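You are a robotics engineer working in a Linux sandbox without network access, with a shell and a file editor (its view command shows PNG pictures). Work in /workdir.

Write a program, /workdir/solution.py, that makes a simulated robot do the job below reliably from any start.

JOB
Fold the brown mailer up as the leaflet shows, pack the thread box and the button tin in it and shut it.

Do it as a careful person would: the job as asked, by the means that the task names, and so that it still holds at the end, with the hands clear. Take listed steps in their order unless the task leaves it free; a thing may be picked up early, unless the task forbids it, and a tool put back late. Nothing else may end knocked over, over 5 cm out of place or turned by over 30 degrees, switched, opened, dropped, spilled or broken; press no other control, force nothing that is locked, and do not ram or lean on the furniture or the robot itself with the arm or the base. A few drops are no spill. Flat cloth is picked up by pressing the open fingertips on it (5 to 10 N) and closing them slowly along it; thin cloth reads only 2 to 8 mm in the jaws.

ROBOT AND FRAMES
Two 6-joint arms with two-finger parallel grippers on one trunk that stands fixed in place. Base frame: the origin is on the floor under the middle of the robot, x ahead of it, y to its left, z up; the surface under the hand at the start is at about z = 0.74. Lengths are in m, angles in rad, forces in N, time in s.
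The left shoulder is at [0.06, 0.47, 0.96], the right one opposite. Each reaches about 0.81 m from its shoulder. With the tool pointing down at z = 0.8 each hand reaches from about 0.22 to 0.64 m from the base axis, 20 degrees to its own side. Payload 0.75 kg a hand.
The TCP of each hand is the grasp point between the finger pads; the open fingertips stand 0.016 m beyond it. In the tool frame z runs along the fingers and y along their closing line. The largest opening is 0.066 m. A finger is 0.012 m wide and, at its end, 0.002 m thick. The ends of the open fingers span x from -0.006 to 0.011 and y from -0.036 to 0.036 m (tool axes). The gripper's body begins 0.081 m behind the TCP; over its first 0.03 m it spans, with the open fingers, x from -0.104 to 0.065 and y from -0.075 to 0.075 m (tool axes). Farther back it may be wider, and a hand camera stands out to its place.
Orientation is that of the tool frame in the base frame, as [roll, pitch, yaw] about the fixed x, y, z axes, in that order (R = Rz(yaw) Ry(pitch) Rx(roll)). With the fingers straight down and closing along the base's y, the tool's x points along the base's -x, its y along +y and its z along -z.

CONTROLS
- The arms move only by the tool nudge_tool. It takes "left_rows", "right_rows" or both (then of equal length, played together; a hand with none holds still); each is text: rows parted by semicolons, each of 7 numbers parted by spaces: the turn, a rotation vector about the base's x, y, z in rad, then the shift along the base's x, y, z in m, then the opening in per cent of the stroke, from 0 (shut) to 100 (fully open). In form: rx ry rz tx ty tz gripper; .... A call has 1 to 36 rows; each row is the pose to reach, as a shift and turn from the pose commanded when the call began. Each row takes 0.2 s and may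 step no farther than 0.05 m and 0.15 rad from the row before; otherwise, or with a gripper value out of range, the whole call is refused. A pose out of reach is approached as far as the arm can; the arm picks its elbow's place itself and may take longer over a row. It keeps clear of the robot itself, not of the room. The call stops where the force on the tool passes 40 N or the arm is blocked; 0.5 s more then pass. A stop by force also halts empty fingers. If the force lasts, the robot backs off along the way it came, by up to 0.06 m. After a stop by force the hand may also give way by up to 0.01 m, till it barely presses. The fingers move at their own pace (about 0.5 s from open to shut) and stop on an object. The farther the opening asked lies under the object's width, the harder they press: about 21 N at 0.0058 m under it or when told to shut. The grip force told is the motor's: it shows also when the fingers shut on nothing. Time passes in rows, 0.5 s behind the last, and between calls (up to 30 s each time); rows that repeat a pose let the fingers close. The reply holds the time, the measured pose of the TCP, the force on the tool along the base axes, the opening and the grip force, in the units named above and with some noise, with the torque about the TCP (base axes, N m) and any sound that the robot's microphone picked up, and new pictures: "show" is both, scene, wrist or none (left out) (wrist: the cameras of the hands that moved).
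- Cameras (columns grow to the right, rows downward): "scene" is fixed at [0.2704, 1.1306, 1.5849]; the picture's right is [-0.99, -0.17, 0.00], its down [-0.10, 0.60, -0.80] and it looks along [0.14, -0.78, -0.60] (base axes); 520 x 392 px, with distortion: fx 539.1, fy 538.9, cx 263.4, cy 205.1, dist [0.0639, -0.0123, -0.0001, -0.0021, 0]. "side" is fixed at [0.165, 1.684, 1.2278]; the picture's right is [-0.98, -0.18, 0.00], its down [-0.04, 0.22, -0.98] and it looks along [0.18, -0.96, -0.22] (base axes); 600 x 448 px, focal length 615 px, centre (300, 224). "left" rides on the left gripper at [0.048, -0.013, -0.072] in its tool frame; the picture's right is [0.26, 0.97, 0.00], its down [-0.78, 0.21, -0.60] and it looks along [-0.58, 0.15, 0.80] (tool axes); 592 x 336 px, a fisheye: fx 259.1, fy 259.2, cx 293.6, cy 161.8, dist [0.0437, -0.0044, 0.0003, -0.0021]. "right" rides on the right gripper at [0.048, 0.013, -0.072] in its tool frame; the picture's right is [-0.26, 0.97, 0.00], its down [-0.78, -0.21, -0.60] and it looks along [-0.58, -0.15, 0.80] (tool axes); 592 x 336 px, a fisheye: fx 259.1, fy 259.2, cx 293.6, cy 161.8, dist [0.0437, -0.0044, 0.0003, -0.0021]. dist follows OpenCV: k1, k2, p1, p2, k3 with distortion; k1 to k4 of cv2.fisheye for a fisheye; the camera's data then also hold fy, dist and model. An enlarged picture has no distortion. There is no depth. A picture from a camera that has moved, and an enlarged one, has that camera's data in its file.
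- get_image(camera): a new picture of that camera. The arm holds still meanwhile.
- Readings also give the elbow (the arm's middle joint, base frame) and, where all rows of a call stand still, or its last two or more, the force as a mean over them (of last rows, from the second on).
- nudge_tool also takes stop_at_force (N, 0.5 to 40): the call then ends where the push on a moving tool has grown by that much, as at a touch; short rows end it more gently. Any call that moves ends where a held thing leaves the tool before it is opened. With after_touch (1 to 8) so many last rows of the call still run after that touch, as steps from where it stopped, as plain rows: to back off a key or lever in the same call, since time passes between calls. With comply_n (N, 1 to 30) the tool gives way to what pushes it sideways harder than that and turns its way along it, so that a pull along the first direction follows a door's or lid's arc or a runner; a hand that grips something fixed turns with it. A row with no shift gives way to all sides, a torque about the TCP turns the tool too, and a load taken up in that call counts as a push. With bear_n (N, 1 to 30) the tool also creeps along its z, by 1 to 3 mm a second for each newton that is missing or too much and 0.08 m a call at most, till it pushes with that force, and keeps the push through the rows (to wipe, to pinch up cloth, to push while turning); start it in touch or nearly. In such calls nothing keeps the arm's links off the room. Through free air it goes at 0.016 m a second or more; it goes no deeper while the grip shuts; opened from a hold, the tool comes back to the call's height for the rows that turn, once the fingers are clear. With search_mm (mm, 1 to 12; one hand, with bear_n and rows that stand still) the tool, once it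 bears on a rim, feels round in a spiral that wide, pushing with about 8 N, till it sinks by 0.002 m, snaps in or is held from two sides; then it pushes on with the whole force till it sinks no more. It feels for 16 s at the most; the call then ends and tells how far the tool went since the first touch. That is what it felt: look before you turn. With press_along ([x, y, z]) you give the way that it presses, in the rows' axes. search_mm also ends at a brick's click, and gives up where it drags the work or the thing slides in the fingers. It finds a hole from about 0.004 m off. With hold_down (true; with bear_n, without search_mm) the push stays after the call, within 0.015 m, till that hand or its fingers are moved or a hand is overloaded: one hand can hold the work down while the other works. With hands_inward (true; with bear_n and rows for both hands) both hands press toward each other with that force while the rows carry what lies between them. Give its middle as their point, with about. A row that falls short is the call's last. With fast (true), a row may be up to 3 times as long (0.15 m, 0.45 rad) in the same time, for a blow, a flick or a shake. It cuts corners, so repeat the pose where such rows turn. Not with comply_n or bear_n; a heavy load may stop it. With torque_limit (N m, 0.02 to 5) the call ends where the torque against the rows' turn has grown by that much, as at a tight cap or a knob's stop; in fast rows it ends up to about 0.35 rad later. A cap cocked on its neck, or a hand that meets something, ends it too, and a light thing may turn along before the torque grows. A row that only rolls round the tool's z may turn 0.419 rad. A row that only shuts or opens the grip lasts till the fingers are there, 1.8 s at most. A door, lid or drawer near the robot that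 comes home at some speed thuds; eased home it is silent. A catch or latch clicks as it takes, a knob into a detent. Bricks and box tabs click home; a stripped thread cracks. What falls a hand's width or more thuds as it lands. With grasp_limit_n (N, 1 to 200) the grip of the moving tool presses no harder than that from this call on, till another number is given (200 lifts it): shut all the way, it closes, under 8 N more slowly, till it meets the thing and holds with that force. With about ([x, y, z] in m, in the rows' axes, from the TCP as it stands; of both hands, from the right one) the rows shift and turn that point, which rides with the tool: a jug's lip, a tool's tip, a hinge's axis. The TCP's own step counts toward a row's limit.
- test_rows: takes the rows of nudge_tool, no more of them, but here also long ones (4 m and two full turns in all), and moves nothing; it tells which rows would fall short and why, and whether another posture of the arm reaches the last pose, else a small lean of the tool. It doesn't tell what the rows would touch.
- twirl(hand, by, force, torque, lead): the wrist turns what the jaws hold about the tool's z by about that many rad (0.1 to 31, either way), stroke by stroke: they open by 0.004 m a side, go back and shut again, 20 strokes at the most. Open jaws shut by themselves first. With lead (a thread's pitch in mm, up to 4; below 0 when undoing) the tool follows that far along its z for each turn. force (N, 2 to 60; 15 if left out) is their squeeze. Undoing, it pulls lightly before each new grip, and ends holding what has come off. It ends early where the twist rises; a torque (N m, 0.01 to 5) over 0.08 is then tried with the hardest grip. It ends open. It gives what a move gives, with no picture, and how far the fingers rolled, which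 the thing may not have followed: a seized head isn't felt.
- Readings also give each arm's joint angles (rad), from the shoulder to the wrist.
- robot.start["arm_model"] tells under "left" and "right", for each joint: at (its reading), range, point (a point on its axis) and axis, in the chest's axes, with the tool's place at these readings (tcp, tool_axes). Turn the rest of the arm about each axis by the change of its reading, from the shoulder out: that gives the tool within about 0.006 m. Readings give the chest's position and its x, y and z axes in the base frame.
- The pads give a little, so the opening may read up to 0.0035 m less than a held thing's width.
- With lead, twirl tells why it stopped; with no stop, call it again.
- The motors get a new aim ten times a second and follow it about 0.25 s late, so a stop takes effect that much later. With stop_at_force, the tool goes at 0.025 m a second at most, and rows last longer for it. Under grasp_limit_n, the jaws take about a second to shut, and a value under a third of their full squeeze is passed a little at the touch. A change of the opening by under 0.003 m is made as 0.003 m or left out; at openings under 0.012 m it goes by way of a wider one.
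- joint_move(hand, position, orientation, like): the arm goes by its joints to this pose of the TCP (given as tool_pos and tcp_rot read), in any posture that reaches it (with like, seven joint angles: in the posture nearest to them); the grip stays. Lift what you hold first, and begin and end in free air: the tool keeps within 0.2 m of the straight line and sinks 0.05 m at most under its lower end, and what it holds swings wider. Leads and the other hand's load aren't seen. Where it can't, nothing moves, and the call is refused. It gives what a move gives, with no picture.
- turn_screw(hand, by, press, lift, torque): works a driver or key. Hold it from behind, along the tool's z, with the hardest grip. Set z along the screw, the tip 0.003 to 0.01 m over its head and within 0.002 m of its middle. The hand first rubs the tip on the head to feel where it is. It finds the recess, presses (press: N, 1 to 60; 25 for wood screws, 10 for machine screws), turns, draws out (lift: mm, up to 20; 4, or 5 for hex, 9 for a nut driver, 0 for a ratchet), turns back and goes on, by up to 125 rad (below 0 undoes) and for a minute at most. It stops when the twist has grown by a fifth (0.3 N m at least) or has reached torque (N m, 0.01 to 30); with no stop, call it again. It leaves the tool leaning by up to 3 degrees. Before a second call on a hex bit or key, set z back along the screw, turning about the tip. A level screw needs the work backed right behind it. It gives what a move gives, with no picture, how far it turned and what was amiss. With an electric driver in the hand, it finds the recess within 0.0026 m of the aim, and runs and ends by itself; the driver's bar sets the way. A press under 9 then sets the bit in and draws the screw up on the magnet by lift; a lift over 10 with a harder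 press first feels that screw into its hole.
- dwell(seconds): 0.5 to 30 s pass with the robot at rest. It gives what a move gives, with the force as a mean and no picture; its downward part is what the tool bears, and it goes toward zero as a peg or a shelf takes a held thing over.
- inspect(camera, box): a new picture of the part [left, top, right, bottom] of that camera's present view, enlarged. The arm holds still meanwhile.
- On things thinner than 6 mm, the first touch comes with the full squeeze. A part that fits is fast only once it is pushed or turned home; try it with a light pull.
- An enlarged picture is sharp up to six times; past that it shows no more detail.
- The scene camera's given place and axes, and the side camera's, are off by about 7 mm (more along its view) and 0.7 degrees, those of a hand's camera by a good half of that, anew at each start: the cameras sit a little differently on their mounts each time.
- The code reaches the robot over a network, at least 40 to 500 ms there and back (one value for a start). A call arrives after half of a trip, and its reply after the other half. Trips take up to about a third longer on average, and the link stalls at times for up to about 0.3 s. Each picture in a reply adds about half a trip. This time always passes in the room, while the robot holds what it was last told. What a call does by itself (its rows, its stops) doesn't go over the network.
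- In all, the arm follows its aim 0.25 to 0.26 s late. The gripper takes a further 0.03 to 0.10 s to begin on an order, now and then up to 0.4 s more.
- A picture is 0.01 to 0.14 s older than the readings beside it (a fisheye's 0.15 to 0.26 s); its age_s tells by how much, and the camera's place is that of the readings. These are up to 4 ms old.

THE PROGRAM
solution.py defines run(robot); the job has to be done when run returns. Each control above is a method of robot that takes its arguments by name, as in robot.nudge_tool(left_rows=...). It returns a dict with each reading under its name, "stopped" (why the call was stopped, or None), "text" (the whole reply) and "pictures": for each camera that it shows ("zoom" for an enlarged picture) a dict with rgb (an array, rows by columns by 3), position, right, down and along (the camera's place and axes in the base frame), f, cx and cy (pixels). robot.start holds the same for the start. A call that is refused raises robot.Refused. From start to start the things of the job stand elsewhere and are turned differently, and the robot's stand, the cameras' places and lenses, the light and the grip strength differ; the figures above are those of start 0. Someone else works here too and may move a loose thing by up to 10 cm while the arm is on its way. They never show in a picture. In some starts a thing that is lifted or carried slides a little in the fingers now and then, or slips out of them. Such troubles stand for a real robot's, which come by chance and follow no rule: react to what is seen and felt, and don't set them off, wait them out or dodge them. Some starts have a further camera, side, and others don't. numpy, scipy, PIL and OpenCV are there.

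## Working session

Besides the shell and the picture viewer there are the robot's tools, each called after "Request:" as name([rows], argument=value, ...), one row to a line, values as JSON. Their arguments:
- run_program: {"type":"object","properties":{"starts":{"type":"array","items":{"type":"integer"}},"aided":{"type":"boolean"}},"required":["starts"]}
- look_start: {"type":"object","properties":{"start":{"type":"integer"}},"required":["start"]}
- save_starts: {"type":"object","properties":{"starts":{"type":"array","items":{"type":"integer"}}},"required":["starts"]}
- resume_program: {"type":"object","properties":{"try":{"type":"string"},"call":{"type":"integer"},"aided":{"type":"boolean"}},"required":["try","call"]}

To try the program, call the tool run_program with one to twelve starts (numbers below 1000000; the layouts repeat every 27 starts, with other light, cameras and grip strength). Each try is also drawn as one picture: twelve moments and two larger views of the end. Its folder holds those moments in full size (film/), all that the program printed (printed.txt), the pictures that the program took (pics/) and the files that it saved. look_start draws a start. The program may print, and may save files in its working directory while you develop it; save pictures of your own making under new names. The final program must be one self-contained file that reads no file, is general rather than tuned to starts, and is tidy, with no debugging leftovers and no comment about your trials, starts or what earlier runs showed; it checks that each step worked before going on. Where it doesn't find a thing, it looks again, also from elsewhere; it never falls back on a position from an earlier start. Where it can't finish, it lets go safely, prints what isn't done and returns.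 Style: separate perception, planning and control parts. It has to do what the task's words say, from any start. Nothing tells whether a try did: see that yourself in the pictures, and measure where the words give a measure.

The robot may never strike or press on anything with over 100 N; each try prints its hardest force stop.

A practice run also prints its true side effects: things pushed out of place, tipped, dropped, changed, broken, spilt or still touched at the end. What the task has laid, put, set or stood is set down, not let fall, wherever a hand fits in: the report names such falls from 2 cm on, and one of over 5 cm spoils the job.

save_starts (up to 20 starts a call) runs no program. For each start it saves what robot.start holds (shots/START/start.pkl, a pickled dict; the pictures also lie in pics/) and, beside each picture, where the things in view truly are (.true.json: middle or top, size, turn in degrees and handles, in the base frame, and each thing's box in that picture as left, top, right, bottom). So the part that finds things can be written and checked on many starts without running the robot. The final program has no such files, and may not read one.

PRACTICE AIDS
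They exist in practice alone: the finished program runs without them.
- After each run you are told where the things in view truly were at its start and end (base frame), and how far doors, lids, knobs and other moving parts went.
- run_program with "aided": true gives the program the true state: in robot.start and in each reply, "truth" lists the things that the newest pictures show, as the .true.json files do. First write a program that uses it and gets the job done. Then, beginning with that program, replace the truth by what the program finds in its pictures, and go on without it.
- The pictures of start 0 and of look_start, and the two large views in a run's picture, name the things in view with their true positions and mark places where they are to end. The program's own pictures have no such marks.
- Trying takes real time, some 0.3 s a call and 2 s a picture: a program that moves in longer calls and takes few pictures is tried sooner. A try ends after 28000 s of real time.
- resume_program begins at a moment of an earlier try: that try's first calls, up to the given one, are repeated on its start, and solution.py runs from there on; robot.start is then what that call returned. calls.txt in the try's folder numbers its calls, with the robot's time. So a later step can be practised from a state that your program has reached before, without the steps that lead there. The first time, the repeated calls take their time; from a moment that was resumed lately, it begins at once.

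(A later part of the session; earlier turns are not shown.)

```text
truly, at the end (base frame, m): brown mailer middle [0.348, 0.094, 0.741], turned -89.0 degrees; thread box middle [0.352, 0.135, 0.752], turned 162.0 degrees; brown mailer inside top [0.352, 0.094, 0.743], turned -89.0 degrees; button tin middle [0.358, 0.073, 0.751], turned 56.0 degrees; brown mailer left wall top middle [0.347, 0.179, 0.8], turned to 93.4 degrees (shut 90.0, open 0.0); brown mailer left outer wall middle [0.347, 0.182, 0.771], turned to 89.5 degrees (shut 90.0, open 0.0); brown mailer left lid wing middle [0.348, 0.171, 0.777], turned to 89.0 degrees (shut 90.0, open 0.0); brown mailer left inner wall middle [0.347, 0.175, 0.771], turned to 85.9 degrees (shut 90.0, open 0.0); brown mailer left front ear middle [0.318, 0.178, 0.77], turned to 89.4 degrees (shut 90.0, open 0.0); brown mailer left back ear middle [0.375, 0.179, 0.769], turned to 89.5 degrees (shut 90.0, open 0.0); goods tray middle [0.361, -0.198, 0.746], turned 44.0 degrees; brown mailer lid middle [0.349, 0.094, 0.798], turned to 91.4 degrees (shut 90.0, open 0.0); brown mailer back wall middle [0.399, 0.094, 0.771], turned to 91.3 degrees (shut 90.0, open 0.0); brown mailer front wall middle [0.296, 0.093, 0.771], turned to 89.1 degrees (shut 90.0, open 0.0); brown mailer tuck flap middle [0.299, 0.093, 0.77], turned to 88.2 degrees (shut 90.0, open 0.0); yellow t-shirt middle [0.633, -0.401, 0.772], its own corners (two of the hem, then the upper outer ends) [[0.554, -0.405, 0.741], [0.626, -0.397, 0.741], [0.682, -0.499, 0.741], [0.578, -0.324, 0.741]], the middle of its top edge [0.717, -0.423, 0.745], 21% lying open
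truly, parts that move: brown mailer right inner wall turns from 90 (shut) to 0 (open) degrees: -0 at the start, -0 to 110.2 on the way, 93.4 at the end; brown mailer right wall top turns from 90 (shut) to 0 (open) degrees: -0 at the start, -0 to 98.1 on the way, 85.9 at the end; brown mailer right outer wall turns from 90 (shut) to 0 (open) degrees: -0 at the start, -0 to 90.4 on the way, 89.5 at the end; brown mailer right front ear turns from 90 (shut) to 0 (open) degrees: -0 at the start, -19.1 to 146.4 on the way, 89.4 at the end; brown mailer back wall turns from 90 (shut) to 0 (open) degrees: -0 at the start, -0 to 151.6 on the way, 91.3 at the end; brown mailer right back ear turns from 90 (shut) to 0 (open) degrees: 0 at the start, -41.2 to 158.7 on the way, 89.5 at the end; brown mailer front wall turns from 90 (shut) to 0 (open) degrees: 0 at the start, 0 to 145.1 on the way, 89.1 at the end; brown mailer lid turns from 90 (shut) to 0 (open) degrees: -0 at the start, -2.4 to 91.4 on the way, 91.4 at the end
The mailer is folded, packed and shut.

start 906: the program ran to its end; ended at 1035 s after 486 calls; force stops 0; side effects: none; picture: runs/104_start906/film.png
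truly, at the start (base frame, m): brown mailer middle [0.375, 0.049, 0.741], turned -102.0 degrees; thread box middle [0.416, -0.223, 0.753], turned 67.0 degrees; brown mailer inside top [0.379, 0.048, 0.743], turned -102.0 degrees; button tin middle [0.497, -0.251, 0.752], turned 81.0 degrees; goods tray middle [0.454, -0.236, 0.746], turned 71.0 degrees; brown mailer right inner wall middle [0.337, -0.13, 0.741], turned to -0.0 degrees (shut 90.0, open 0.0); brown mailer front wall middle [0.296, 0.066, 0.741], turned to 0.0 degrees (shut 90.0, open 0.0); brown mailer right wall top middle [0.344, -0.099, 0.741], turned to -0.0 degrees (shut 90.0, open 0.0); brown mailer left front ear middle [0.319, 0.17, 0.741], turned to -0.0 degrees (shut 90.0, open 0.0); brown mailer right front ear middle [0.275, -0.04, 0.741], turned to -0.0 degrees (shut 90.0, open 0.0); brown mailer right outer wall middle [0.351, -0.066, 0.741], turned to -0.0 degrees (shut 90.0, open 0.0); brown mailer right back ear middle [0.431, -0.072, 0.741], turned to 0.0 degrees (shut 90.0, open 0.0); brown mailer left outer wall middle [0.399, 0.165, 0.741], turned to -0.0 degrees (shut 90.0, open 0.0); brown mailer left wall top middle [0.405, 0.197, 0.741], turned to -0.0 degrees (shut 90.0, open 0.0); brown mailer back wall middle [0.454, 0.032, 0.741], turned to -0.0 degrees (shut 90.0, open 0.0); brown mailer right lid wing middle [0.512, -0.08, 0.741], turned to 0.0 degrees (shut 90.0, open 0.0)
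truly, at the end (base frame, m): brown mailer middle [0.346, 0.087, 0.741], turned -85.0 degrees; thread box middle [0.347, 0.129, 0.752], turned -6.0 degrees; brown mailer inside top [0.35, 0.087, 0.743], turned -85.0 degrees; button tin middle [0.35, 0.062, 0.751], turned 79.0 degrees; brown mailer left wall top middle [0.339, 0.172, 0.801], turned to 84.7 degrees (shut 90.0, open 0.0); brown mailer left outer wall middle [0.339, 0.175, 0.771], turned to 89.5 degrees (shut 90.0, open 0.0); brown mailer left lid wing middle [0.341, 0.164, 0.777], turned to 89.0 degrees (shut 90.0, open 0.0); brown mailer left back ear middle [0.367, 0.174, 0.769], turned to 89.5 degrees (shut 90.0, open 0.0); brown mailer left inner wall middle [0.339, 0.168, 0.772], turned to 94.6 degrees (shut 90.0, open 0.0); brown mailer left front ear middle [0.31, 0.169, 0.77], turned to 89.4 degrees (shut 90.0, open 0.0); goods tray middle [0.455, -0.237, 0.746], turned 71.0 degrees; brown mailer lid middle [0.346, 0.087, 0.798], turned to 91.4 degrees (shut 90.0, open 0.0); brown mailer back wall middle [0.397, 0.091, 0.771], turned to 91.3 degrees (shut 90.0, open 0.0); brown mailer tuck flap middle [0.297, 0.083, 0.77], turned to 88.2 degrees (shut 90.0, open 0.0); brown mailer front wall middle [0.294, 0.083, 0.771], turned to 89.1 degrees (shut 90.0, open 0.0); brown mailer right wall top middle [0.353, 0.002, 0.8], turned to 92.6 degrees (shut 90.0, open 0.0)
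truly, parts that move: brown mailer right inner wall turns from 90 (shut) to 0 (open) degrees: -0 at the start, -0 to 111 on the way, 86.7 at the end; brown mailer front wall turns from 90 (shut) to 0 (open) degrees: 0 at the start, 0 to 145.2 on the way, 89.1 at the end; brown mailer right wall top turns from 90 (shut) to 0 (open) degrees: -0 at the start, -0 to 98.3 on the way, 92.6 at the end; brown mailer left front ear turns from 90 (shut) to 0 (open) degrees: -0 at the start, -19.7 to 165.2 on the way, 89.4 at the end; brown mailer right front ear turns from 90 (shut) to 0 (open) degrees: -0 at the start, -19.7 to 149.1 on the way, 89.4 at the end; brown mailer right outer wall turns from 90 (shut) to 0 (open) degrees: -0 at the start, -0 to 90.4 on the way, 89.5 at the end; brown mailer right back ear turns from 90 (shut) to 0 (open) degrees: 0 at the start, -32.8 to 157.4 on the way, 89.5 at the end; brown mailer left outer wall turns from 90 (shut) to 0 (open) degrees: -0 at the start, -0 to 90.5 on the way, 89.5 at the end
The mailer is folded, packed and shut.

start 907: the program ran to its end; ended at 1004 s after 513 calls; force stops 1, the hardest at 40 N; side effects: none; picture: runs/104_start907/film.png
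truly, at the start (base frame, m): brown mailer middle [0.349, 0.145, 0.741], turned -116.0 degrees; thread box middle [0.386, -0.121, 0.753], turned 24.0 degrees; brown mailer inside top [0.352, 0.143, 0.743], turned -116.0 degrees; button tin middle [0.426, -0.196, 0.752], turned 38.0 degrees; brown mailer back wall middle [0.422, 0.11, 0.741], turned to -0.0 degrees (shut 90.0, open 0.0); brown mailer left back ear middle [0.467, 0.208, 0.741], turned to 0.0 degrees (shut 90.0, open 0.0); brown mailer left outer wall middle [0.4, 0.252, 0.741], turned to -0.0 degrees (shut 90.0, open 0.0); brown mailer front wall middle [0.276, 0.18, 0.741], turned to 0.0 degrees (shut 90.0, open 0.0); goods tray middle [0.405, -0.157, 0.746], turned 28.0 degrees; brown mailer lid middle [0.494, 0.076, 0.741], turned to -0.0 degrees (shut 90.0, open 0.0); brown mailer left wall top middle [0.414, 0.281, 0.741], turned to -0.0 degrees (shut 90.0, open 0.0); brown mailer right back ear middle [0.374, 0.014, 0.741], turned to 0.0 degrees (shut 90.0, open 0.0); brown mailer left front ear middle [0.324, 0.276, 0.741], turned to -0.0 degrees (shut 90.0, open 0.0); brown mailer right outer wall middle [0.298, 0.039, 0.741], turned to -0.0 degrees (shut 90.0, open 0.0); brown mailer left lid wing middle [0.536, 0.164, 0.741], turned to 0.0 degrees (shut 90.0, open 0.0); brown mailer right inner wall middle [0.27, -0.02, 0.741], turned to -0.0 degrees (shut 90.0, open 0.0)
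truly, at the end (base frame, m): brown mailer middle [0.346, 0.083, 0.741], turned -89.0 degrees; thread box middle [0.351, 0.131, 0.752], turned -7.0 degrees; brown mailer inside top [0.35, 0.083, 0.743], turned -89.0 degrees; button tin middle [0.35, 0.062, 0.751], turned 40.0 degrees; brown mailer left wall top middle [0.344, 0.168, 0.801], turned to 84.6 degrees (shut 90.0, open 0.0); brown mailer left outer wall middle [0.344, 0.171, 0.771], turned to 89.5 degrees (shut 90.0, open 0.0); brown mailer left lid wing middle [0.345, 0.16, 0.777], turned to 89.0 degrees (shut 90.0, open 0.0); brown mailer left inner wall middle [0.344, 0.164, 0.772], turned to 94.7 degrees (shut 90.0, open 0.0); brown mailer left back ear middle [0.372, 0.169, 0.769], turned to 89.5 degrees (shut 90.0, open 0.0); brown mailer left front ear middle [0.314, 0.167, 0.77], turned to 89.5 degrees (shut 90.0, open 0.0); goods tray middle [0.405, -0.157, 0.746], turned 28.0 degrees; brown mailer lid middle [0.346, 0.083, 0.798], turned to 91.4 degrees (shut 90.0, open 0.0); brown mailer back wall middle [0.397, 0.084, 0.771], turned to 91.3 degrees (shut 90.0, open 0.0); brown mailer front wall middle [0.294, 0.082, 0.771], turned to 89.1 degrees (shut 90.0, open 0.0); brown mailer tuck flap middle [0.297, 0.082, 0.77], turned to 88.2 degrees (shut 90.0, open 0.0); brown mailer right wall top middle [0.348, -0.002, 0.8], turned to 92.9 degrees (shut 90.0, open 0.0)
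truly, parts that move: brown mailer back wall turns from 90 (shut) to 0 (open) degrees: -0 at the start, -0 to 151 on the way, 91.3 at the end; brown mailer left back ear turns from 90 (shut) to 0 (open) degrees: 0 at the start, -38.9 to 156.7 on the way, 89.5 at the end; brown mailer left outer wall turns from 90 (shut) to 0 (open) degrees: -0 at the start, -0 to 90.5 on the way, 89.5 at the end; brown mailer front wall turns from 90 (shut) to 0 (open) degrees: 0 at the start, 0 to 147.4 on the way, 89.1 at the end; brown mailer lid turns from 90 (shut) to 0 (open) degrees: -0 at the start, -3.4 to 91.4 on the way, 91.4 at the end; brown mailer left wall top turns from 90 (shut) to 0 (open) degrees: -0 at the start, -0.1 to 97.9 on the way, 84.6 at the end; brown mailer right back ear turns from 90 (shut) to 0 (open) degrees: 0 at the start, -38.9 to 156 on the way, 89.5 at the end; brown mailer left front ear turns from 90 (shut) to 0 (open) degrees: -0 at the start, -28.4 to 172 on the way, 89.5 at the end
The mailer is folded, packed and shut.

start 908: the program ran to its end; ended at 1337 s after 589 calls; force stops 0; side effects: none; picture: runs/104_start908/film.png
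truly, at the start (base frame, m): brown mailer middle [0.356, -0.011, 0.741], turned -81.0 degrees; thread box middle [0.467, -0.276, 0.753], turned 23.0 degrees; brown mailer inside top [0.36, -0.011, 0.743], turned -81.0 degrees; button tin middle [0.506, -0.351, 0.752], turned 37.0 degrees; goods tray middle [0.486, -0.311, 0.746], turned 27.0 degrees; brown mailer left outer wall middle [0.338, 0.105, 0.741], turned to -0.0 degrees (shut 90.0, open 0.0); brown mailer front wall middle [0.276, -0.024, 0.741], turned to 0.0 degrees (shut 90.0, open 0.0); brown mailer back wall middle [0.436, 0.001, 0.741], turned to -0.0 degrees (shut 90.0, open 0.0); brown mailer left front ear middle [0.261, 0.083, 0.741], turned to -0.0 degrees (shut 90.0, open 0.0); brown mailer left back ear middle [0.419, 0.107, 0.741], turned to 0.0 degrees (shut 90.0, open 0.0); brown mailer left wall top middle [0.333, 0.138, 0.741], turned to -0.0 degrees (shut 90.0, open 0.0); brown mailer left inner wall middle [0.328, 0.169, 0.741], turned to -0.0 degrees (shut 90.0, open 0.0); brown mailer right outer wall middle [0.374, -0.128, 0.741], turned to -0.0 degrees (shut 90.0, open 0.0); brown mailer right inner wall middle [0.384, -0.192, 0.741], turned to -0.0 degrees (shut 90.0, open 0.0); brown mailer right front ear middle [0.294, -0.13, 0.741], turned to -0.0 degrees (shut 90.0, open 0.0); brown mailer right back ear middle [0.451, -0.105, 0.741], turned to 0.0 degrees (shut 90.0, open 0.0)
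truly, at the end (base frame, m): brown mailer middle [0.345, 0.098, 0.741], turned -89.0 degrees; thread box middle [0.349, 0.146, 0.752], turned 172.0 degrees; brown mailer inside top [0.349, 0.099, 0.743], turned -89.0 degrees; button tin middle [0.347, 0.072, 0.751], turned 39.0 degrees; brown mailer left wall top middle [0.343, 0.184, 0.8], turned to 93.5 degrees (shut 90.0, open 0.0); brown mailer left outer wall middle [0.343, 0.187, 0.771], turned to 89.5 degrees (shut 90.0, open 0.0); brown mailer left lid wing middle [0.344, 0.176, 0.777], turned to 89.0 degrees (shut 90.0, open 0.0); brown mailer left inner wall middle [0.343, 0.18, 0.771], turned to 85.8 degrees (shut 90.0, open 0.0); brown mailer left back ear middle [0.371, 0.184, 0.769], turned to 89.5 degrees (shut 90.0, open 0.0); brown mailer left front ear middle [0.314, 0.183, 0.77], turned to 89.4 degrees (shut 90.0, open 0.0); goods tray middle [0.482, -0.303, 0.746], turned 27.0 degrees; brown mailer lid middle [0.345, 0.098, 0.798], turned to 91.4 degrees (shut 90.0, open 0.0); brown mailer back wall middle [0.396, 0.1, 0.771], turned to 91.3 degrees (shut 90.0, open 0.0); brown mailer front wall middle [0.293, 0.097, 0.771], turned to 89.1 degrees (shut 90.0, open 0.0); brown mailer tuck flap middle [0.296, 0.097, 0.77], turned to 88.2 degrees (shut 90.0, open 0.0); brown mailer right wall top middle [0.347, 0.013, 0.8], turned to 93.8 degrees (shut 90.0, open 0.0)
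truly, parts that move: brown mailer left outer wall turns from 90 (shut) to 0 (open) degrees: -0 at the start, -0 to 90.4 on the way, 89.5 at the end; brown mailer front wall turns from 90 (shut) to 0 (open) degrees: 0 at the start, 0 to 145.9 on the way, 89.1 at the end; brown mailer back wall turns from 90 (shut) to 0 (open) degrees: -0 at the start, -0 to 151.1 on the way, 91.3 at the end; brown mailer left front ear turns from 90 (shut) to 0 (open) degrees: -0 at the start, -21.3 to 163.2 on the way, 89.4 at the end; brown mailer left back ear turns from 90 (shut) to 0 (open) degrees: 0 at the start, -38.9 to 155.1 on the way, 89.5 at the end; brown mailer left wall top turns from 90 (shut) to 0 (open) degrees: -0 at the start, -0.1 to 98.1 on the way, 93.5 at the end; brown mailer left inner wall turns from 90 (shut) to 0 (open) degrees: -0 at the start, -0 to 111 on the way, 85.8 at the end; brown mailer right outer wall turns from 90 (shut) to 0 (open) degrees: -0 at the start, -0 to 90.4 on the way, 89.5 at the end
The mailer is folded, packed and shut.

start 909: the program ran to its end; ended at 902 s after 482 calls; force stops 0; side effects: none; picture: runs/104_start909/film.png
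truly, at the start (base frame, m): brown mailer middle [0.372, 0.097, 0.741], turned -76.0 degrees; thread box middle [0.411, -0.338, 0.753], turned 167.0 degrees; brown mailer inside top [0.376, 0.098, 0.743], turned -76.0 degrees; button tin middle [0.424, -0.254, 0.752], turned -179.0 degrees; brown mailer front wall middle [0.294, 0.077, 0.741], turned to 0.0 degrees (shut 90.0, open 0.0); brown mailer right front ear middle [0.321, -0.027, 0.741], turned to -0.0 degrees (shut 90.0, open 0.0); brown mailer right outer wall middle [0.4, -0.018, 0.741], turned to -0.0 degrees (shut 90.0, open 0.0); brown mailer back wall middle [0.451, 0.116, 0.741], turned to -0.0 degrees (shut 90.0, open 0.0); goods tray middle [0.417, -0.298, 0.746], turned 171.0 degrees; brown mailer left front ear middle [0.269, 0.182, 0.741], turned to -0.0 degrees (shut 90.0, open 0.0); brown mailer right wall top middle [0.408, -0.05, 0.741], turned to -0.0 degrees (shut 90.0, open 0.0); brown mailer left outer wall middle [0.344, 0.211, 0.741], turned to -0.0 degrees (shut 90.0, open 0.0); brown mailer right back ear middle [0.475, 0.011, 0.741], turned to 0.0 degrees (shut 90.0, open 0.0); brown mailer right inner wall middle [0.416, -0.081, 0.741], turned to -0.0 degrees (shut 90.0, open 0.0); brown mailer left back ear middle [0.423, 0.22, 0.741], turned to 0.0 degrees (shut 90.0, open 0.0); brown mailer left wall top middle [0.336, 0.243, 0.741], turned to -0.0 degrees (shut 90.0, open 0.0)
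truly, at the end (base frame, m): brown mailer middle [0.357, 0.086, 0.741], turned -88.0 degrees; thread box middle [0.361, 0.134, 0.752], turned -6.0 degrees; brown mailer inside top [0.361, 0.086, 0.743], turned -88.0 degrees; button tin middle [0.362, 0.064, 0.751], turned -173.0 degrees; brown mailer left wall top middle [0.354, 0.171, 0.8], turned to 92.5 degrees (shut 90.0, open 0.0); goods tray middle [0.417, -0.298, 0.746], turned 171.0 degrees; brown mailer left outer wall middle [0.354, 0.175, 0.771], turned to 89.5 degrees (shut 90.0, open 0.0); brown mailer left lid wing middle [0.355, 0.164, 0.777], turned to 89.0 degrees (shut 90.0, open 0.0); brown mailer left inner wall middle [0.354, 0.168, 0.772], turned to 86.8 degrees (shut 90.0, open 0.0); brown mailer left front ear middle [0.324, 0.17, 0.77], turned to 89.4 degrees (shut 90.0, open 0.0); brown mailer left back ear middle [0.382, 0.172, 0.769], turned to 89.5 degrees (shut 90.0, open 0.0); brown mailer lid middle [0.357, 0.086, 0.798], turned to 91.4 degrees (shut 90.0, open 0.0); brown mailer back wall middle [0.407, 0.088, 0.771], turned to 91.3 degrees (shut 90.0, open 0.0); brown mailer front wall middle [0.305, 0.084, 0.771], turned to 89.1 degrees (shut 90.0, open 0.0); brown mailer tuck flap middle [0.308, 0.085, 0.77], turned to 88.2 degrees (shut 90.0, open 0.0); brown mailer right wall top middle [0.359, 0.001, 0.8], turned to 90.8 degrees (shut 90.0, open 0.0)
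truly, parts that move: brown mailer front wall turns from 90 (shut) to 0 (open) degrees: 0 at the start, 0 to 145.4 on the way, 89.1 at the end; brown mailer right front ear turns from 90 (shut) to 0 (open) degrees: -0 at the start, -20 to 150.9 on the way, 89.4 at the end; brown mailer right outer wall turns from 90 (shut) to 0 (open) degrees: -0 at the start, -0 to 90.5 on the way, 89.5 at the end; brown mailer back wall turns from 90 (shut) to 0 (open) degrees: -0 at the start, -0 to 151.3 on the way, 91.3 at the end; brown mailer left front ear turns from 90 (shut) to 0 (open) degrees: -0 at the start, -20 to 154.9 on the way, 89.4 at the end; brown mailer right wall top turns from 90 (shut) to 0 (open) degrees: -0 at the start, -0 to 98.2 on the way, 90.8 at the end; brown mailer left outer wall turns from 90 (shut) to 0 (open) degrees: -0 at the start, -0 to 90.4 on the way, 89.5 at the end; brown mailer right back ear turns from 90 (shut) to 0 (open) degrees: 0 at the start, -39.7 to 157.8 on the way, 89.5 at the end
The mailer is folded, packed and shut.

start 910: the program ran to its end; ended at 1004 s after 490 calls; force stops 0; side effects: none; picture: runs/104_start910/film.png
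truly, at the start (base frame, m): brown mailer middle [0.311, 0.051, 0.741], turned -98.0 degrees; thread box middle [0.447, -0.294, 0.753], turned -50.0 degrees; brown mailer inside top [0.315, 0.05, 0.743], turned -98.0 degrees; button tin middle [0.386, -0.353, 0.752], turned -36.0 degrees; goods tray middle [0.418, -0.322, 0.746], turned -46.0 degrees; brown mailer front wall middle [0.231, 0.062, 0.741], turned to 0.0 degrees (shut 90.0, open 0.0); brown mailer back wall middle [0.392, 0.039, 0.741], turned to -0.0 degrees (shut 90.0, open 0.0); brown mailer right front ear middle [0.218, -0.045, 0.741], turned to -0.0 degrees (shut 90.0, open 0.0); brown mailer right outer wall middle [0.295, -0.066, 0.741], turned to -0.0 degrees (shut 90.0, open 0.0); brown mailer left front ear middle [0.248, 0.168, 0.741], turned to -0.0 degrees (shut 90.0, open 0.0); brown mailer left outer wall middle [0.328, 0.168, 0.741], turned to -0.0 degrees (shut 90.0, open 0.0); brown mailer right back ear middle [0.375, -0.067, 0.741], turned to 0.0 degrees (shut 90.0, open 0.0); brown mailer right wall top middle [0.29, -0.099, 0.741], turned to -0.0 degrees (shut 90.0, open 0.0); brown mailer left back ear middle [0.405, 0.146, 0.741], turned to 0.0 degrees (shut 90.0, open 0.0); brown mailer left wall top middle [0.332, 0.2, 0.741], turned to -0.0 degrees (shut 90.0, open 0.0); yellow t-shirt middle [0.633, -0.501, 0.772], its own corners (two of the hem, then the upper outer ends) [[0.554, -0.505, 0.741], [0.626, -0.497, 0.741], [0.682, -0.599, 0.741], [0.578, -0.424, 0.741]], the middle of its top edge [0.717, -0.523, 0.745], 21% lying open
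truly, at the end (base frame, m): brown mailer middle [0.339, 0.081, 0.741], turned -86.0 degrees; thread box middle [0.342, 0.126, 0.752], turned -4.0 degrees; brown mailer inside top [0.343, 0.081, 0.743], turned -86.0 degrees; button tin middle [0.341, 0.059, 0.751], turned -95.0 degrees; brown mailer left wall top middle [0.333, 0.166, 0.8], turned to 93.4 degrees (shut 90.0, open 0.0); goods tray middle [0.418, -0.322, 0.746], turned -46.0 degrees; brown mailer left outer wall middle [0.333, 0.169, 0.771], turned to 89.5 degrees (shut 90.0, open 0.0); brown mailer left lid wing middle [0.334, 0.158, 0.777], turned to 89.0 degrees (shut 90.0, open 0.0); brown mailer left back ear middle [0.361, 0.168, 0.769], turned to 89.5 degrees (shut 90.0, open 0.0); brown mailer left inner wall middle [0.333, 0.162, 0.771], turned to 85.9 degrees (shut 90.0, open 0.0); brown mailer left front ear middle [0.303, 0.164, 0.77], turned to 89.4 degrees (shut 90.0, open 0.0); brown mailer lid middle [0.339, 0.081, 0.798], turned to 91.4 degrees (shut 90.0, open 0.0); brown mailer back wall middle [0.389, 0.084, 0.771], turned to 91.3 degrees (shut 90.0, open 0.0); brown mailer tuck flap middle [0.29, 0.077, 0.77], turned to 88.2 degrees (shut 90.0, open 0.0); brown mailer front wall middle [0.287, 0.077, 0.771], turned to 89.1 degrees (shut 90.0, open 0.0); brown mailer right wall top middle [0.344, -0.004, 0.8], turned to 90.5 degrees (shut 90.0, open 0.0)
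truly, parts that move: brown mailer front wall turns from 90 (shut) to 0 (open) degrees: 0 at the start, 0 to 144.9 on the way, 89.1 at the end; brown mailer back wall turns from 90 (shut) to 0 (open) degrees: -0 at the start, -0 to 149.8 on the way, 91.3 at the end; brown mailer right front ear turns from 90 (shut) to 0 (open) degrees: -0 at the start, -18.8 to 148.1 on the way, 89.4 at the end; brown mailer right outer wall turns from 90 (shut) to 0 (open) degrees: -0 at the start, -0 to 90.4 on the way, 89.5 at the end; brown mailer left front ear turns from 90 (shut) to 0 (open) degrees: -0 at the start, -18.8 to 163.8 on the way, 89.4 at the end; brown mailer left outer wall turns from 90 (shut) to 0 (open) degrees: -0 at the start, -0 to 90.5 on the way, 89.5 at the end; brown mailer right back ear turns from 90 (shut) to 0 (open) degrees: 0 at the start, -33.7 to 157.1 on the way, 89.5 at the end; brown mailer right wall top turns from 90 (shut) to 0 (open) degrees: -0 at the start, -0 to 98.2 on the way, 90.5 at the end
The mailer is folded, packed and shut.

start 911: the program ran to its end; ended at 1077 s after 594 calls; force stops 1, the hardest at 40 N; side effects: none; picture: runs/104_start911/film.png
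truly, at the start (base frame, m): brown mailer middle [0.335, 0.095, 0.741], turned -80.0 degrees; thread box middle [0.421, -0.202, 0.753], turned 24.0 degrees; brown mailer inside top [0.339, 0.095, 0.743], turned -80.0 degrees; button tin middle [0.461, -0.277, 0.752], turned 38.0 degrees; goods tray middle [0.44, -0.237, 0.746], turned 28.0 degrees; brown mailer front wall middle [0.256, 0.08, 0.741], turned to -0.0 degrees (shut 90.0, open 0.0); brown mailer back wall middle [0.415, 0.109, 0.741], turned to -0.0 degrees (shut 90.0, open 0.0); brown mailer left outer wall middle [0.314, 0.211, 0.741], turned to -0.0 degrees (shut 90.0, open 0.0); brown mailer left front ear middle [0.238, 0.186, 0.741], turned to -0.0 degrees (shut 90.0, open 0.0); brown mailer left back ear middle [0.394, 0.214, 0.741], turned to 0.0 degrees (shut 90.0, open 0.0); brown mailer left wall top middle [0.308, 0.243, 0.741], turned to -0.0 degrees (shut 90.0, open 0.0); brown mailer right outer wall middle [0.356, -0.022, 0.741], turned to -0.0 degrees (shut 90.0, open 0.0); brown mailer right inner wall middle [0.367, -0.085, 0.741], turned to -0.0 degrees (shut 90.0, open 0.0); brown mailer right front ear middle [0.276, -0.025, 0.741], turned to -0.0 degrees (shut 90.0, open 0.0); brown mailer right back ear middle [0.432, 0.003, 0.741], turned to 0.0 degrees (shut 90.0, open 0.0); brown mailer left inner wall middle [0.303, 0.275, 0.741], turned to -0.0 degrees (shut 90.0, open 0.0)
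truly, at the end (base frame, m): brown mailer middle [0.357, 0.099, 0.741], turned -89.0 degrees; thread box middle [0.361, 0.147, 0.752], turned 172.0 degrees; brown mailer inside top [0.361, 0.099, 0.743], turned -89.0 degrees; button tin middle [0.358, 0.074, 0.751], turned 39.0 degrees; brown mailer left wall top middle [0.356, 0.185, 0.8], turned to 93.7 degrees (shut 90.0, open 0.0); brown mailer left outer wall middle [0.356, 0.188, 0.771], turned to 89.5 degrees (shut 90.0, open 0.0); brown mailer left lid wing middle [0.357, 0.177, 0.777], turned to 89.0 degrees (shut 90.0, open 0.0); brown mailer left front ear middle [0.326, 0.184, 0.77], turned to 89.5 degrees (shut 90.0, open 0.0); brown mailer left inner wall middle [0.356, 0.181, 0.771], turned to 85.6 degrees (shut 90.0, open 0.0); brown mailer left back ear middle [0.384, 0.185, 0.769], turned to 89.5 degrees (shut 90.0, open 0.0); goods tray middle [0.44, -0.237, 0.746], turned 28.0 degrees; brown mailer lid middle [0.357, 0.099, 0.798], turned to 91.4 degrees (shut 90.0, open 0.0); brown mailer front wall middle [0.305, 0.099, 0.771], turned to 89.2 degrees (shut 90.0, open 0.0); brown mailer tuck flap middle [0.308, 0.099, 0.77], turned to 88.1 degrees (shut 90.0, open 0.0); brown mailer back wall middle [0.408, 0.1, 0.771], turned to 91.2 degrees (shut 90.0, open 0.0); brown mailer right wall top middle [0.358, 0.014, 0.801], turned to 85.2 degrees (shut 90.0, open 0.0)
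truly, parts that move: brown mailer front wall turns from 90 (shut) to 0 (open) degrees: -0 at the start, -0 to 146.5 on the way, 89.2 at the end; brown mailer back wall turns from 90 (shut) to 0 (open) degrees: -0 at the start, -0 to 148.7 on the way, 91.2 at the end; brown mailer left outer wall turns from 90 (shut) to 0 (open) degrees: -0 at the start, -0 to 90.5 on the way, 89.5 at the end; brown mailer left front ear turns from 90 (shut) to 0 (open) degrees: -0 at the start, -23.1 to 172 on the way, 89.5 at the end; brown mailer left back ear turns from 90 (shut) to 0 (open) degrees: 0 at the start, -29.2 to 155.5 on the way, 89.5 at the end; brown mailer left wall top turns from 90 (shut) to 0 (open) degrees: -0 at the start, -0 to 98.7 on the way, 93.7 at the end; brown mailer right outer wall turns from 90 (shut) to 0 (open) degrees: -0 at the start, -0 to 90.4 on the way, 89.5 at the end; brown mailer right inner wall turns from 90 (shut) to 0 (open) degrees: -0 at the start, -0 to 110.8 on the way, 94.1 at the end
The mailer is folded, packed and shut.
```

```bash
cd /workdir && cmp solution.py solution_104.py && echo "final build in place"; cat mont.py; python3 mont.py '104_start*' v/m104.png; for s in 901 907 908 911; do echo == $s; grep -n "joint_move" runs/104_start$s/calls.txt | awk '{printf "%s ", $1}' | sed 's/[0-9]*://g'; echo; grep -iv "nudge_tool$\|get_image$\|dwell$\|joint_move$" runs/104_start$s/calls.txt | head; done; ls runs/104_start901 runs/104_start901/film
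```

```text
final build in place
import sys, glob, cv2, numpy as np
pat, out = sys.argv[1], sys.argv[2]
tiles=[]
for d in sorted(glob.glob(f"runs/{pat}")):
    f = sorted(glob.glob(d+"/pics/*_left.png"), key=lambda s:int(s.split('/')[-1].split('_')[0]))[-1]
    im = cv2.imread(f)[20:300, 110:500].copy()
    cv2.putText(im, d.split('start')[1], (5,20), 0, 0.7, (0,255,255), 2)
    tiles.append(im)
while len(tiles)%4: tiles.append(0*tiles[0])
cv2.imwrite(out, np.vstack([np.hstack(tiles[i:i+4]) for i in range(0,len(tiles),4)]))
== 901
1 2 53 54 78 79 103 104 157 158 539 540 
== 907
1 2 82 83 135 136 
== 908
1 2 152 153 568 569 
== 911
1 2 82 83 136 137 424 427 
runs/104_start901:
calls.txt
film
film.png
pics
printed.txt
solution.py

runs/104_start901/film:
00_0s.png
01_41s.png
02_77s.png
03_114s.png
04_163s.png
05_230s.png
06_361s.png
07_506s.png
08_662s.png
09_781s.png
10_874s.png
11_1012s.png
```

View /workdir/runs/104_start901/film.png

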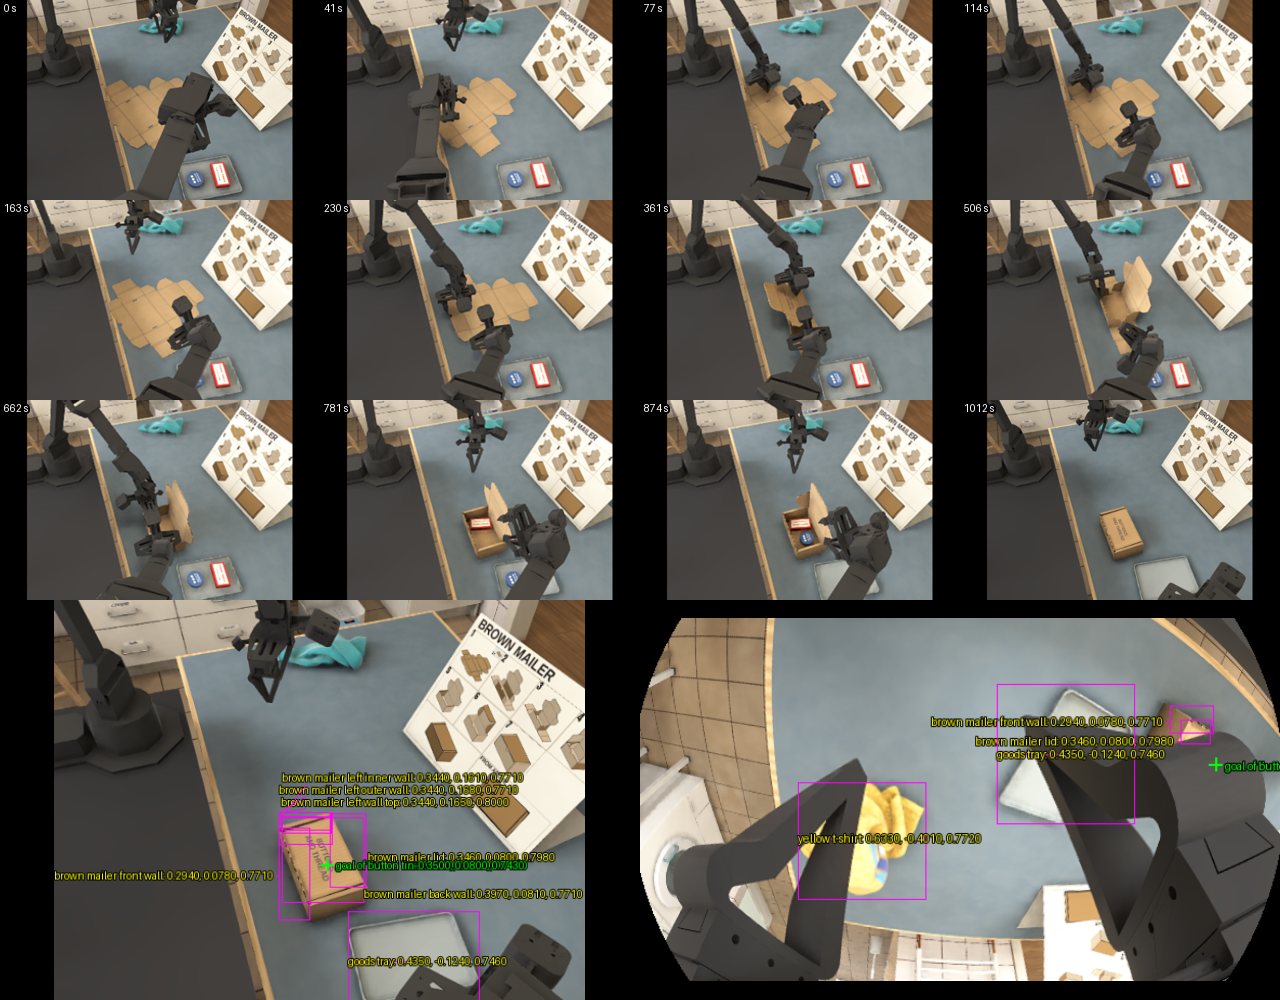

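View /workdir/v/m104.png

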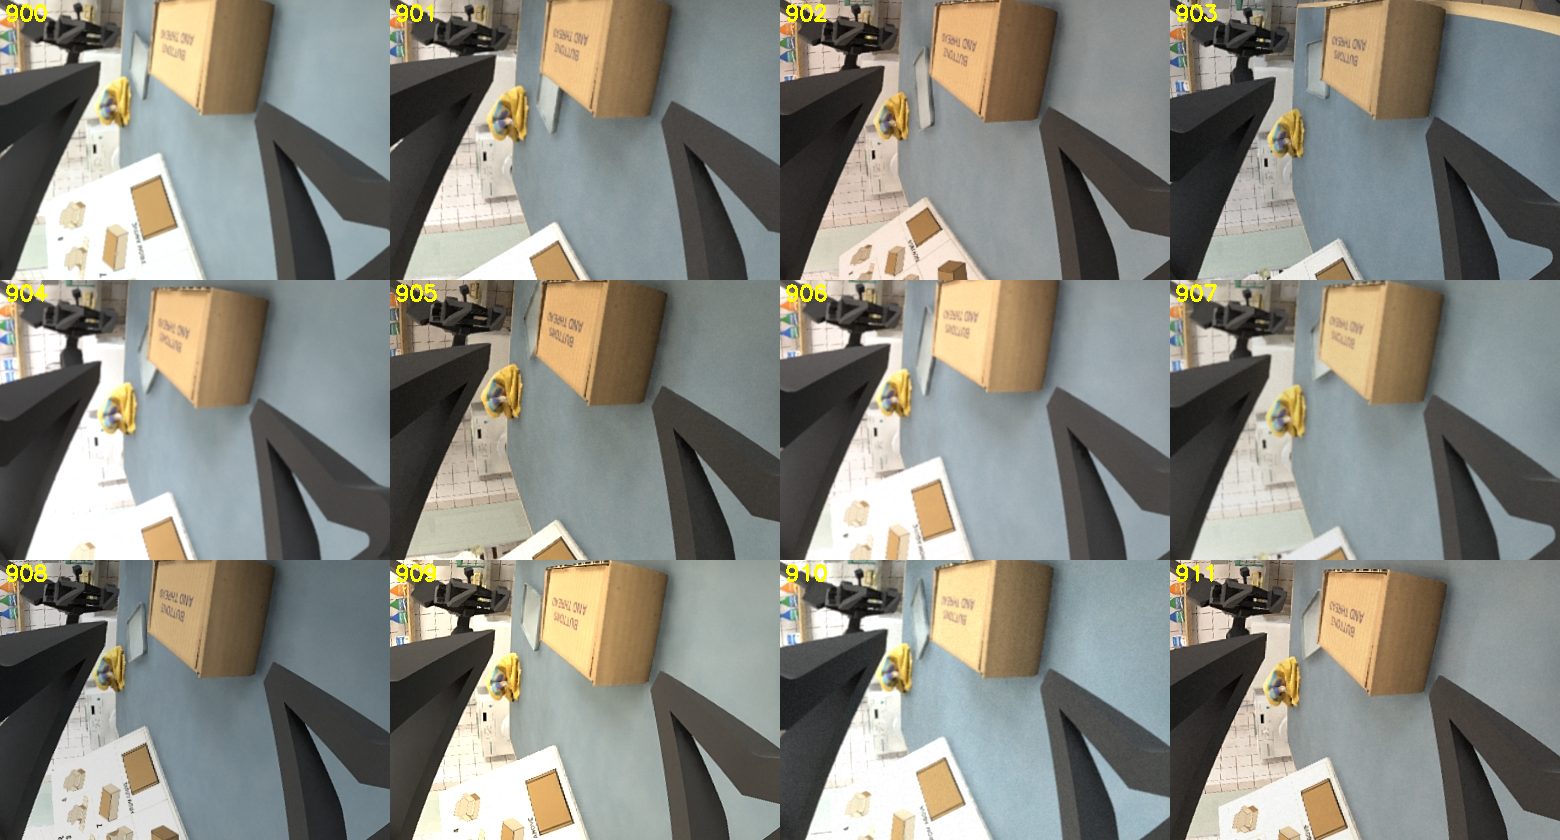

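```bash
cd /workdir && sed -n 36,135p runs/104_start901/calls.txt | awk '{printf "%s:%s:%s ", $1,$2,substr($4,1,3)}'; echo; echo; sed -n 66,90p runs/104_start907/calls.txt | awk '{printf "%s:%s:%s ", $1,$2,substr($4,1,3)}'; echo; sed -n 66,90p runs/104_start911/calls.txt | awk '{printf "%s:%s:%s ", $1,$2,substr($4,1,3)}'; echo; cat src/d_planning.py | sed -n 95,222p
```

```text
36:59.4:nud 37:62.8:nud 38:62.9:get 39:63.0:get 40:66.7:nud 41:68.1:nud 42:68.9:nud 43:69.8:nud 44:71.0:nud 45:72.0:nud 46:72.9:nud 47:77.0:nud 48:78.4:nud 49:79.6:nud 50:80.5:nud 51:81.5:nud 52:82.6:nud 53:83.4:joi 54:84.2:joi 55:85.2:nud 56:86.3:nud 57:87.3:nud 58:88.3:nud 59:89.5:nud 60:90.4:nud 61:93.7:nud 62:97.8:nud 63:97.8:get 64:98.0:get 65:101.8:nud 66:103.3:nud 67:104.1:nud 68:104.9:nud 69:106.0:nud 70:107.0:nud 71:108.0:nud 72:111.7:nud 73:113.1:nud 74:114.2:nud 75:115.2:nud 76:116.2:nud 77:117.4:nud 78:118.2:joi 79:119.0:joi 80:120.0:nud 81:121.1:nud 82:122.1:nud 83:123.1:nud 84:124.2:nud 85:125.2:nud 86:128.5:nud 87:132.2:nud 88:132.3:get 89:132.4:get 90:136.3:nud 91:137.7:nud 92:138.4:nud 93:139.2:nud 94:140.4:nud 95:141.3:nud 96:142.3:nud 97:146.0:nud 98:147.4:nud 99:148.7:nud 100:149.7:nud 101:150.6:nud 102:151.8:nud 103:152.6:joi 104:153.4:joi 105:154.3:nud 106:155.5:nud 107:156.7:nud 108:157.7:nud 109:158.8:nud 110:159.8:nud 111:163.1:nud 112:166.8:nud 113:166.8:get 114:167.0:get 115:171.1:nud 116:172.4:nud 117:173.2:nud 118:174.4:nud 119:175.3:nud 120:176.3:nud 121:180.0:nud 122:181.5:nud 123:182.7:nud 124:183.7:nud 125:184.6:nud 126:187.1:nud 127:188.1:nud 128:189.2:nud 129:190.4:nud 130:191.6:nud 131:195.3:nud 132:198.8:nud 133:198.8:get 134:199.0:get 135:202.9:nud 

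66:117.8:nud 67:118.9:nud 68:119.9:nud 69:120.1:get 70:124.6:nud 71:126.2:nud 72:127.2:nud 73:128.5:nud 74:130.0:nud 75:131.2:nud 76:137.3:nud 77:138.4:nud 78:139.5:nud 79:141.4:nud 80:145.0:nud 81:146.8:nud 82:147.8:joi 83:148.7:joi 84:149.7:nud 85:151.8:nud 86:156.0:nud 87:156.2:get 88:160.7:nud 89:161.8:nud 90:162.8:nud 
66:104.5:get 67:108.8:nud 68:110.2:nud 69:111.1:nud 70:111.8:nud 71:113.0:nud 72:114.4:nud 73:115.1:nud 74:115.9:nud 75:116.9:nud 76:117.8:nud 77:123.8:nud 78:125.3:nud 79:126.2:nud 80:127.8:nud 81:129.7:nud 82:130.4:joi 83:131.2:joi 84:132.6:nud 85:133.9:nud 86:134.9:nud 87:136.1:nud 88:137.0:nud 89:138.0:nud 90:139.2:nud 
    """The pose in which a hand straddles its finished side wall; the left hand stays clear of the folded wing."""
    u, lean, spin = (-22, 35, 0) if hand.side == "left" else (0, 17, 180)
    return mailer.tool((u, 84 * SIDES[hand.side], 44), (-lean, 0), spin)


def choose_slide(hands, mailer, target):
    """The hand and the wall by which to slide the mailer; a hand at the front wall would touch a folded wing."""
    def rate(option):
        hand, wall = option
        if wall == "side":
            grasp, end = side_grasp(hand, mailer), side_grasp(hand, Mailer(target))
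        else:
            grasp, end = front_grasp(hand, mailer, mailer.angles["front"]), front_grasp(hand, Mailer(target), 90)
        return ease(hand, [drawn_back(grasp, 0.045), grasp, end])

    by_side = [(hand, "side") for hand in hands if hand.side == "left" and mailer.angles["left wing"] > 45]
    return easiest(by_side + [(hand, "front") for hand in hands], rate, 0.1)


def way_down(mailer, hold):
    """Poses that bring the fingertips down on the flat card at a spot, with a lean and a spin."""
    over = mailer.tool((*hold[0], 12), *hold[1:])
    return [shifted(drawn_back(over, 0.04), 0.03 * UP), over, shifted(over, -9 * MM * UP)]


def flat_hold(hand, mailer):
    """Where the right hand bears on the flat right side, out of the way of the walls."""
    holds = [((-15, -129), (lean, -41), 89) for lean in (0, -8, -16, -24)]
    return easiest(holds, lambda hold: ease(hand, way_down(mailer, hold)), 0.1)


def drag_holds(hands, mailer, target):
    """For each hand that can, where it bears on its own side of the flat blank all the way to the target."""
    def spare_ease(hand, hold):
        return min(ease(hand, way_down(end, hold)) for end in (mailer, Mailer(target))) - 0.1

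    spots = {"left": [(25, 120), (25, 60), (25, 0)], "right": [(25, -130), (25, -185), (-25, -185)]}
    holds = {}
    for hand in hands:
        side = SIDES[hand.side]
        options = [(spot, (ahead, aside * side), -89 * side)
                   for spot in spots[hand.side] for ahead in (0, 12, -12, -24) for aside in (10, 25, 41)]
        with suppress(Failure):
            holds[hand] = easiest(options, partial(spare_ease, hand), 0.05)
    if not holds:
        raise Failure("the mailer lies out of reach")
    return holds


def grasps_of(good):
    """Grasps across a good, first those that lean as the hand must lean in the mailer."""
    return [good.frame @ pose(rot(UP * np.radians(turn)) @ attitude((-lean, 0), 180), 7 * MM * UP)
            for lean in (17, 9, 0) for turn in range(0, 360, 30 if good.round else 180)]


def grasp_ease(hand, mailer, grasp):
    """How safely a hand can come down to a grasp, past the mailer."""
    way = [shifted(grasp, rise * UP) for rise in (0.08, 0.04, 0)]
    return min(ease(hand, way), 15 * (min(mailer.distance(hand_points(tip, OPENING)).min() for tip in way) - 0.01))


def choose_grasp(hand, good, mailer):
    return easiest(grasps_of(good), partial(grasp_ease, hand, mailer), 0.25)


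def corner_spots(lid, tuck, radius=30):
    """Spots in mm on the outer faces of tuck flap and lid, near their crease, when they stand at those angles."""
    frames = panel_frames({"back": 90, "lid": lid, "tuck": tuck})
    return [apply(frames[name], np.array([210.2 + beyond, 15, -1.5]) * MM) / MM
            for name, beyond in (("tuck", radius), ("lid", -radius))]


def on_lid(mailer, lid, lean, width=66):
    """A pose with the rear finger on the lid, and the opening in mm."""
    return mailer.tool(corner_spots(lid, 90)[1], (-lean, 0), -90, width / 2), width


def work_places(table_edge, z):
    """Where the mailer is to lie for prising up its front wall, for the work on its flat sides and for
    the rest: clear of the platform, the table's edge and the tray, and within both hands' reach."""
    first, second, third = np.maximum([0.378, 0.372, 0.355], table_edge + np.array([0.13, 0.06, 0.06]))
    return [flat_pose(x, y, 0, z) for x, y in ((first, 0.215), (second, 0.215), (third, 0.095 - (third - 0.355) / 2))]


def lies_at(mailer, place, distance, degrees):
    offset = inverse(place) @ mailer.frame
    return np.linalg.norm(offset[:2, 3]) < distance and abs(rotvec(offset[:3, :3])[2]) < np.radians(degrees)


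def behind_back_wall(angle, radius, v, gap):
    """A point in mm behind the back wall or the lid, when these stand at that angle."""
    sine, cosine = np.sin(np.radians(angle)), np.cos(np.radians(angle))
    return 51.5 + radius * cosine + gap * sine, v, radius * sine - gap * cosine


def plan_travel(hand, tip, mailer, other):
    """Postures through which a hand gets to a pose, by the joints' direct ways, without touching anything."""
    side, here = SIDES[hand.side], hand.goal
    shifts, rest = ([0, 0, 0.06], [0, 0.08 * side, 0.06], [0, 0.15 * side, 0.12]), rest_pose(hand)
    pairs = [(shifted(here, shift), shifted(tip, shift)) for shift in shifts]
    routes = [(), *((via,) for pair in pairs for via in pair), *pairs, (rest,), *((a, rest, b) for a, b in pairs)]
    routes = [[*map(hand.joints_for, route), hand.joints_near(tip)] for route in routes]
    routes = [route for route in routes if min(map(hand.kinematics.margin, route)) > 0]

    def room(route):
        return min(clearance(hand, joints, mailer, other) for a, b in zip([hand.aim] + route, route)
                   for joints in np.linspace(a, b, int(np.abs(b - a).max() / 0.1) + 3))

    if not routes:
        raise Failure(f"the {hand.side} hand cannot reach {np.round(tip[:3, 3], 2)}")
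    at_ends = min(clearance(hand, joints, mailer, other) for joints in (hand.aim, routes[0][-1]))
    return easiest(routes, lambda route: 1 + room(route), 1 + min(0.015, at_ends - 2 * MM))


# For each ear, the hand's lean as it begins to push, its lean at the end, and its spin.
EAR_ATTITUDES = {"left back ear": ((8, 49), (-18, 47), -180), "right back ear": ((-2, -51), (-12, -47), 0),
                 "left front ear": ((15, 45), (15, 45), -180), "right front ear": ((14, -47), (9, -49), 222)}


def beside_ear(hand, mailer, end, angle, radius=35, gap=3):
    """The pose of the shut fingers behind an ear that stands at that angle. They rise as it
    turns and touch it with their tips only, so that its lower edge stays off the card."""
    name, part = f"{hand.side} {end} ear", np.clip(angle / 60, 0, 1)
    first, last, spin = EAR_ATTITUDES[name]
    flat = ((67 + 8 * part) * (1 if end == "back" else -1), SIDES[hand.side] * (84.8 + radius), -gap)
    u, v, z = apply(panel_frames({**mailer.angles, name: angle})[name], np.array(flat) * MM) / MM
    return mailer.tool((u, v, max(z, 15)), np.add(first, part * np.subtract(last, first)), spin)
```

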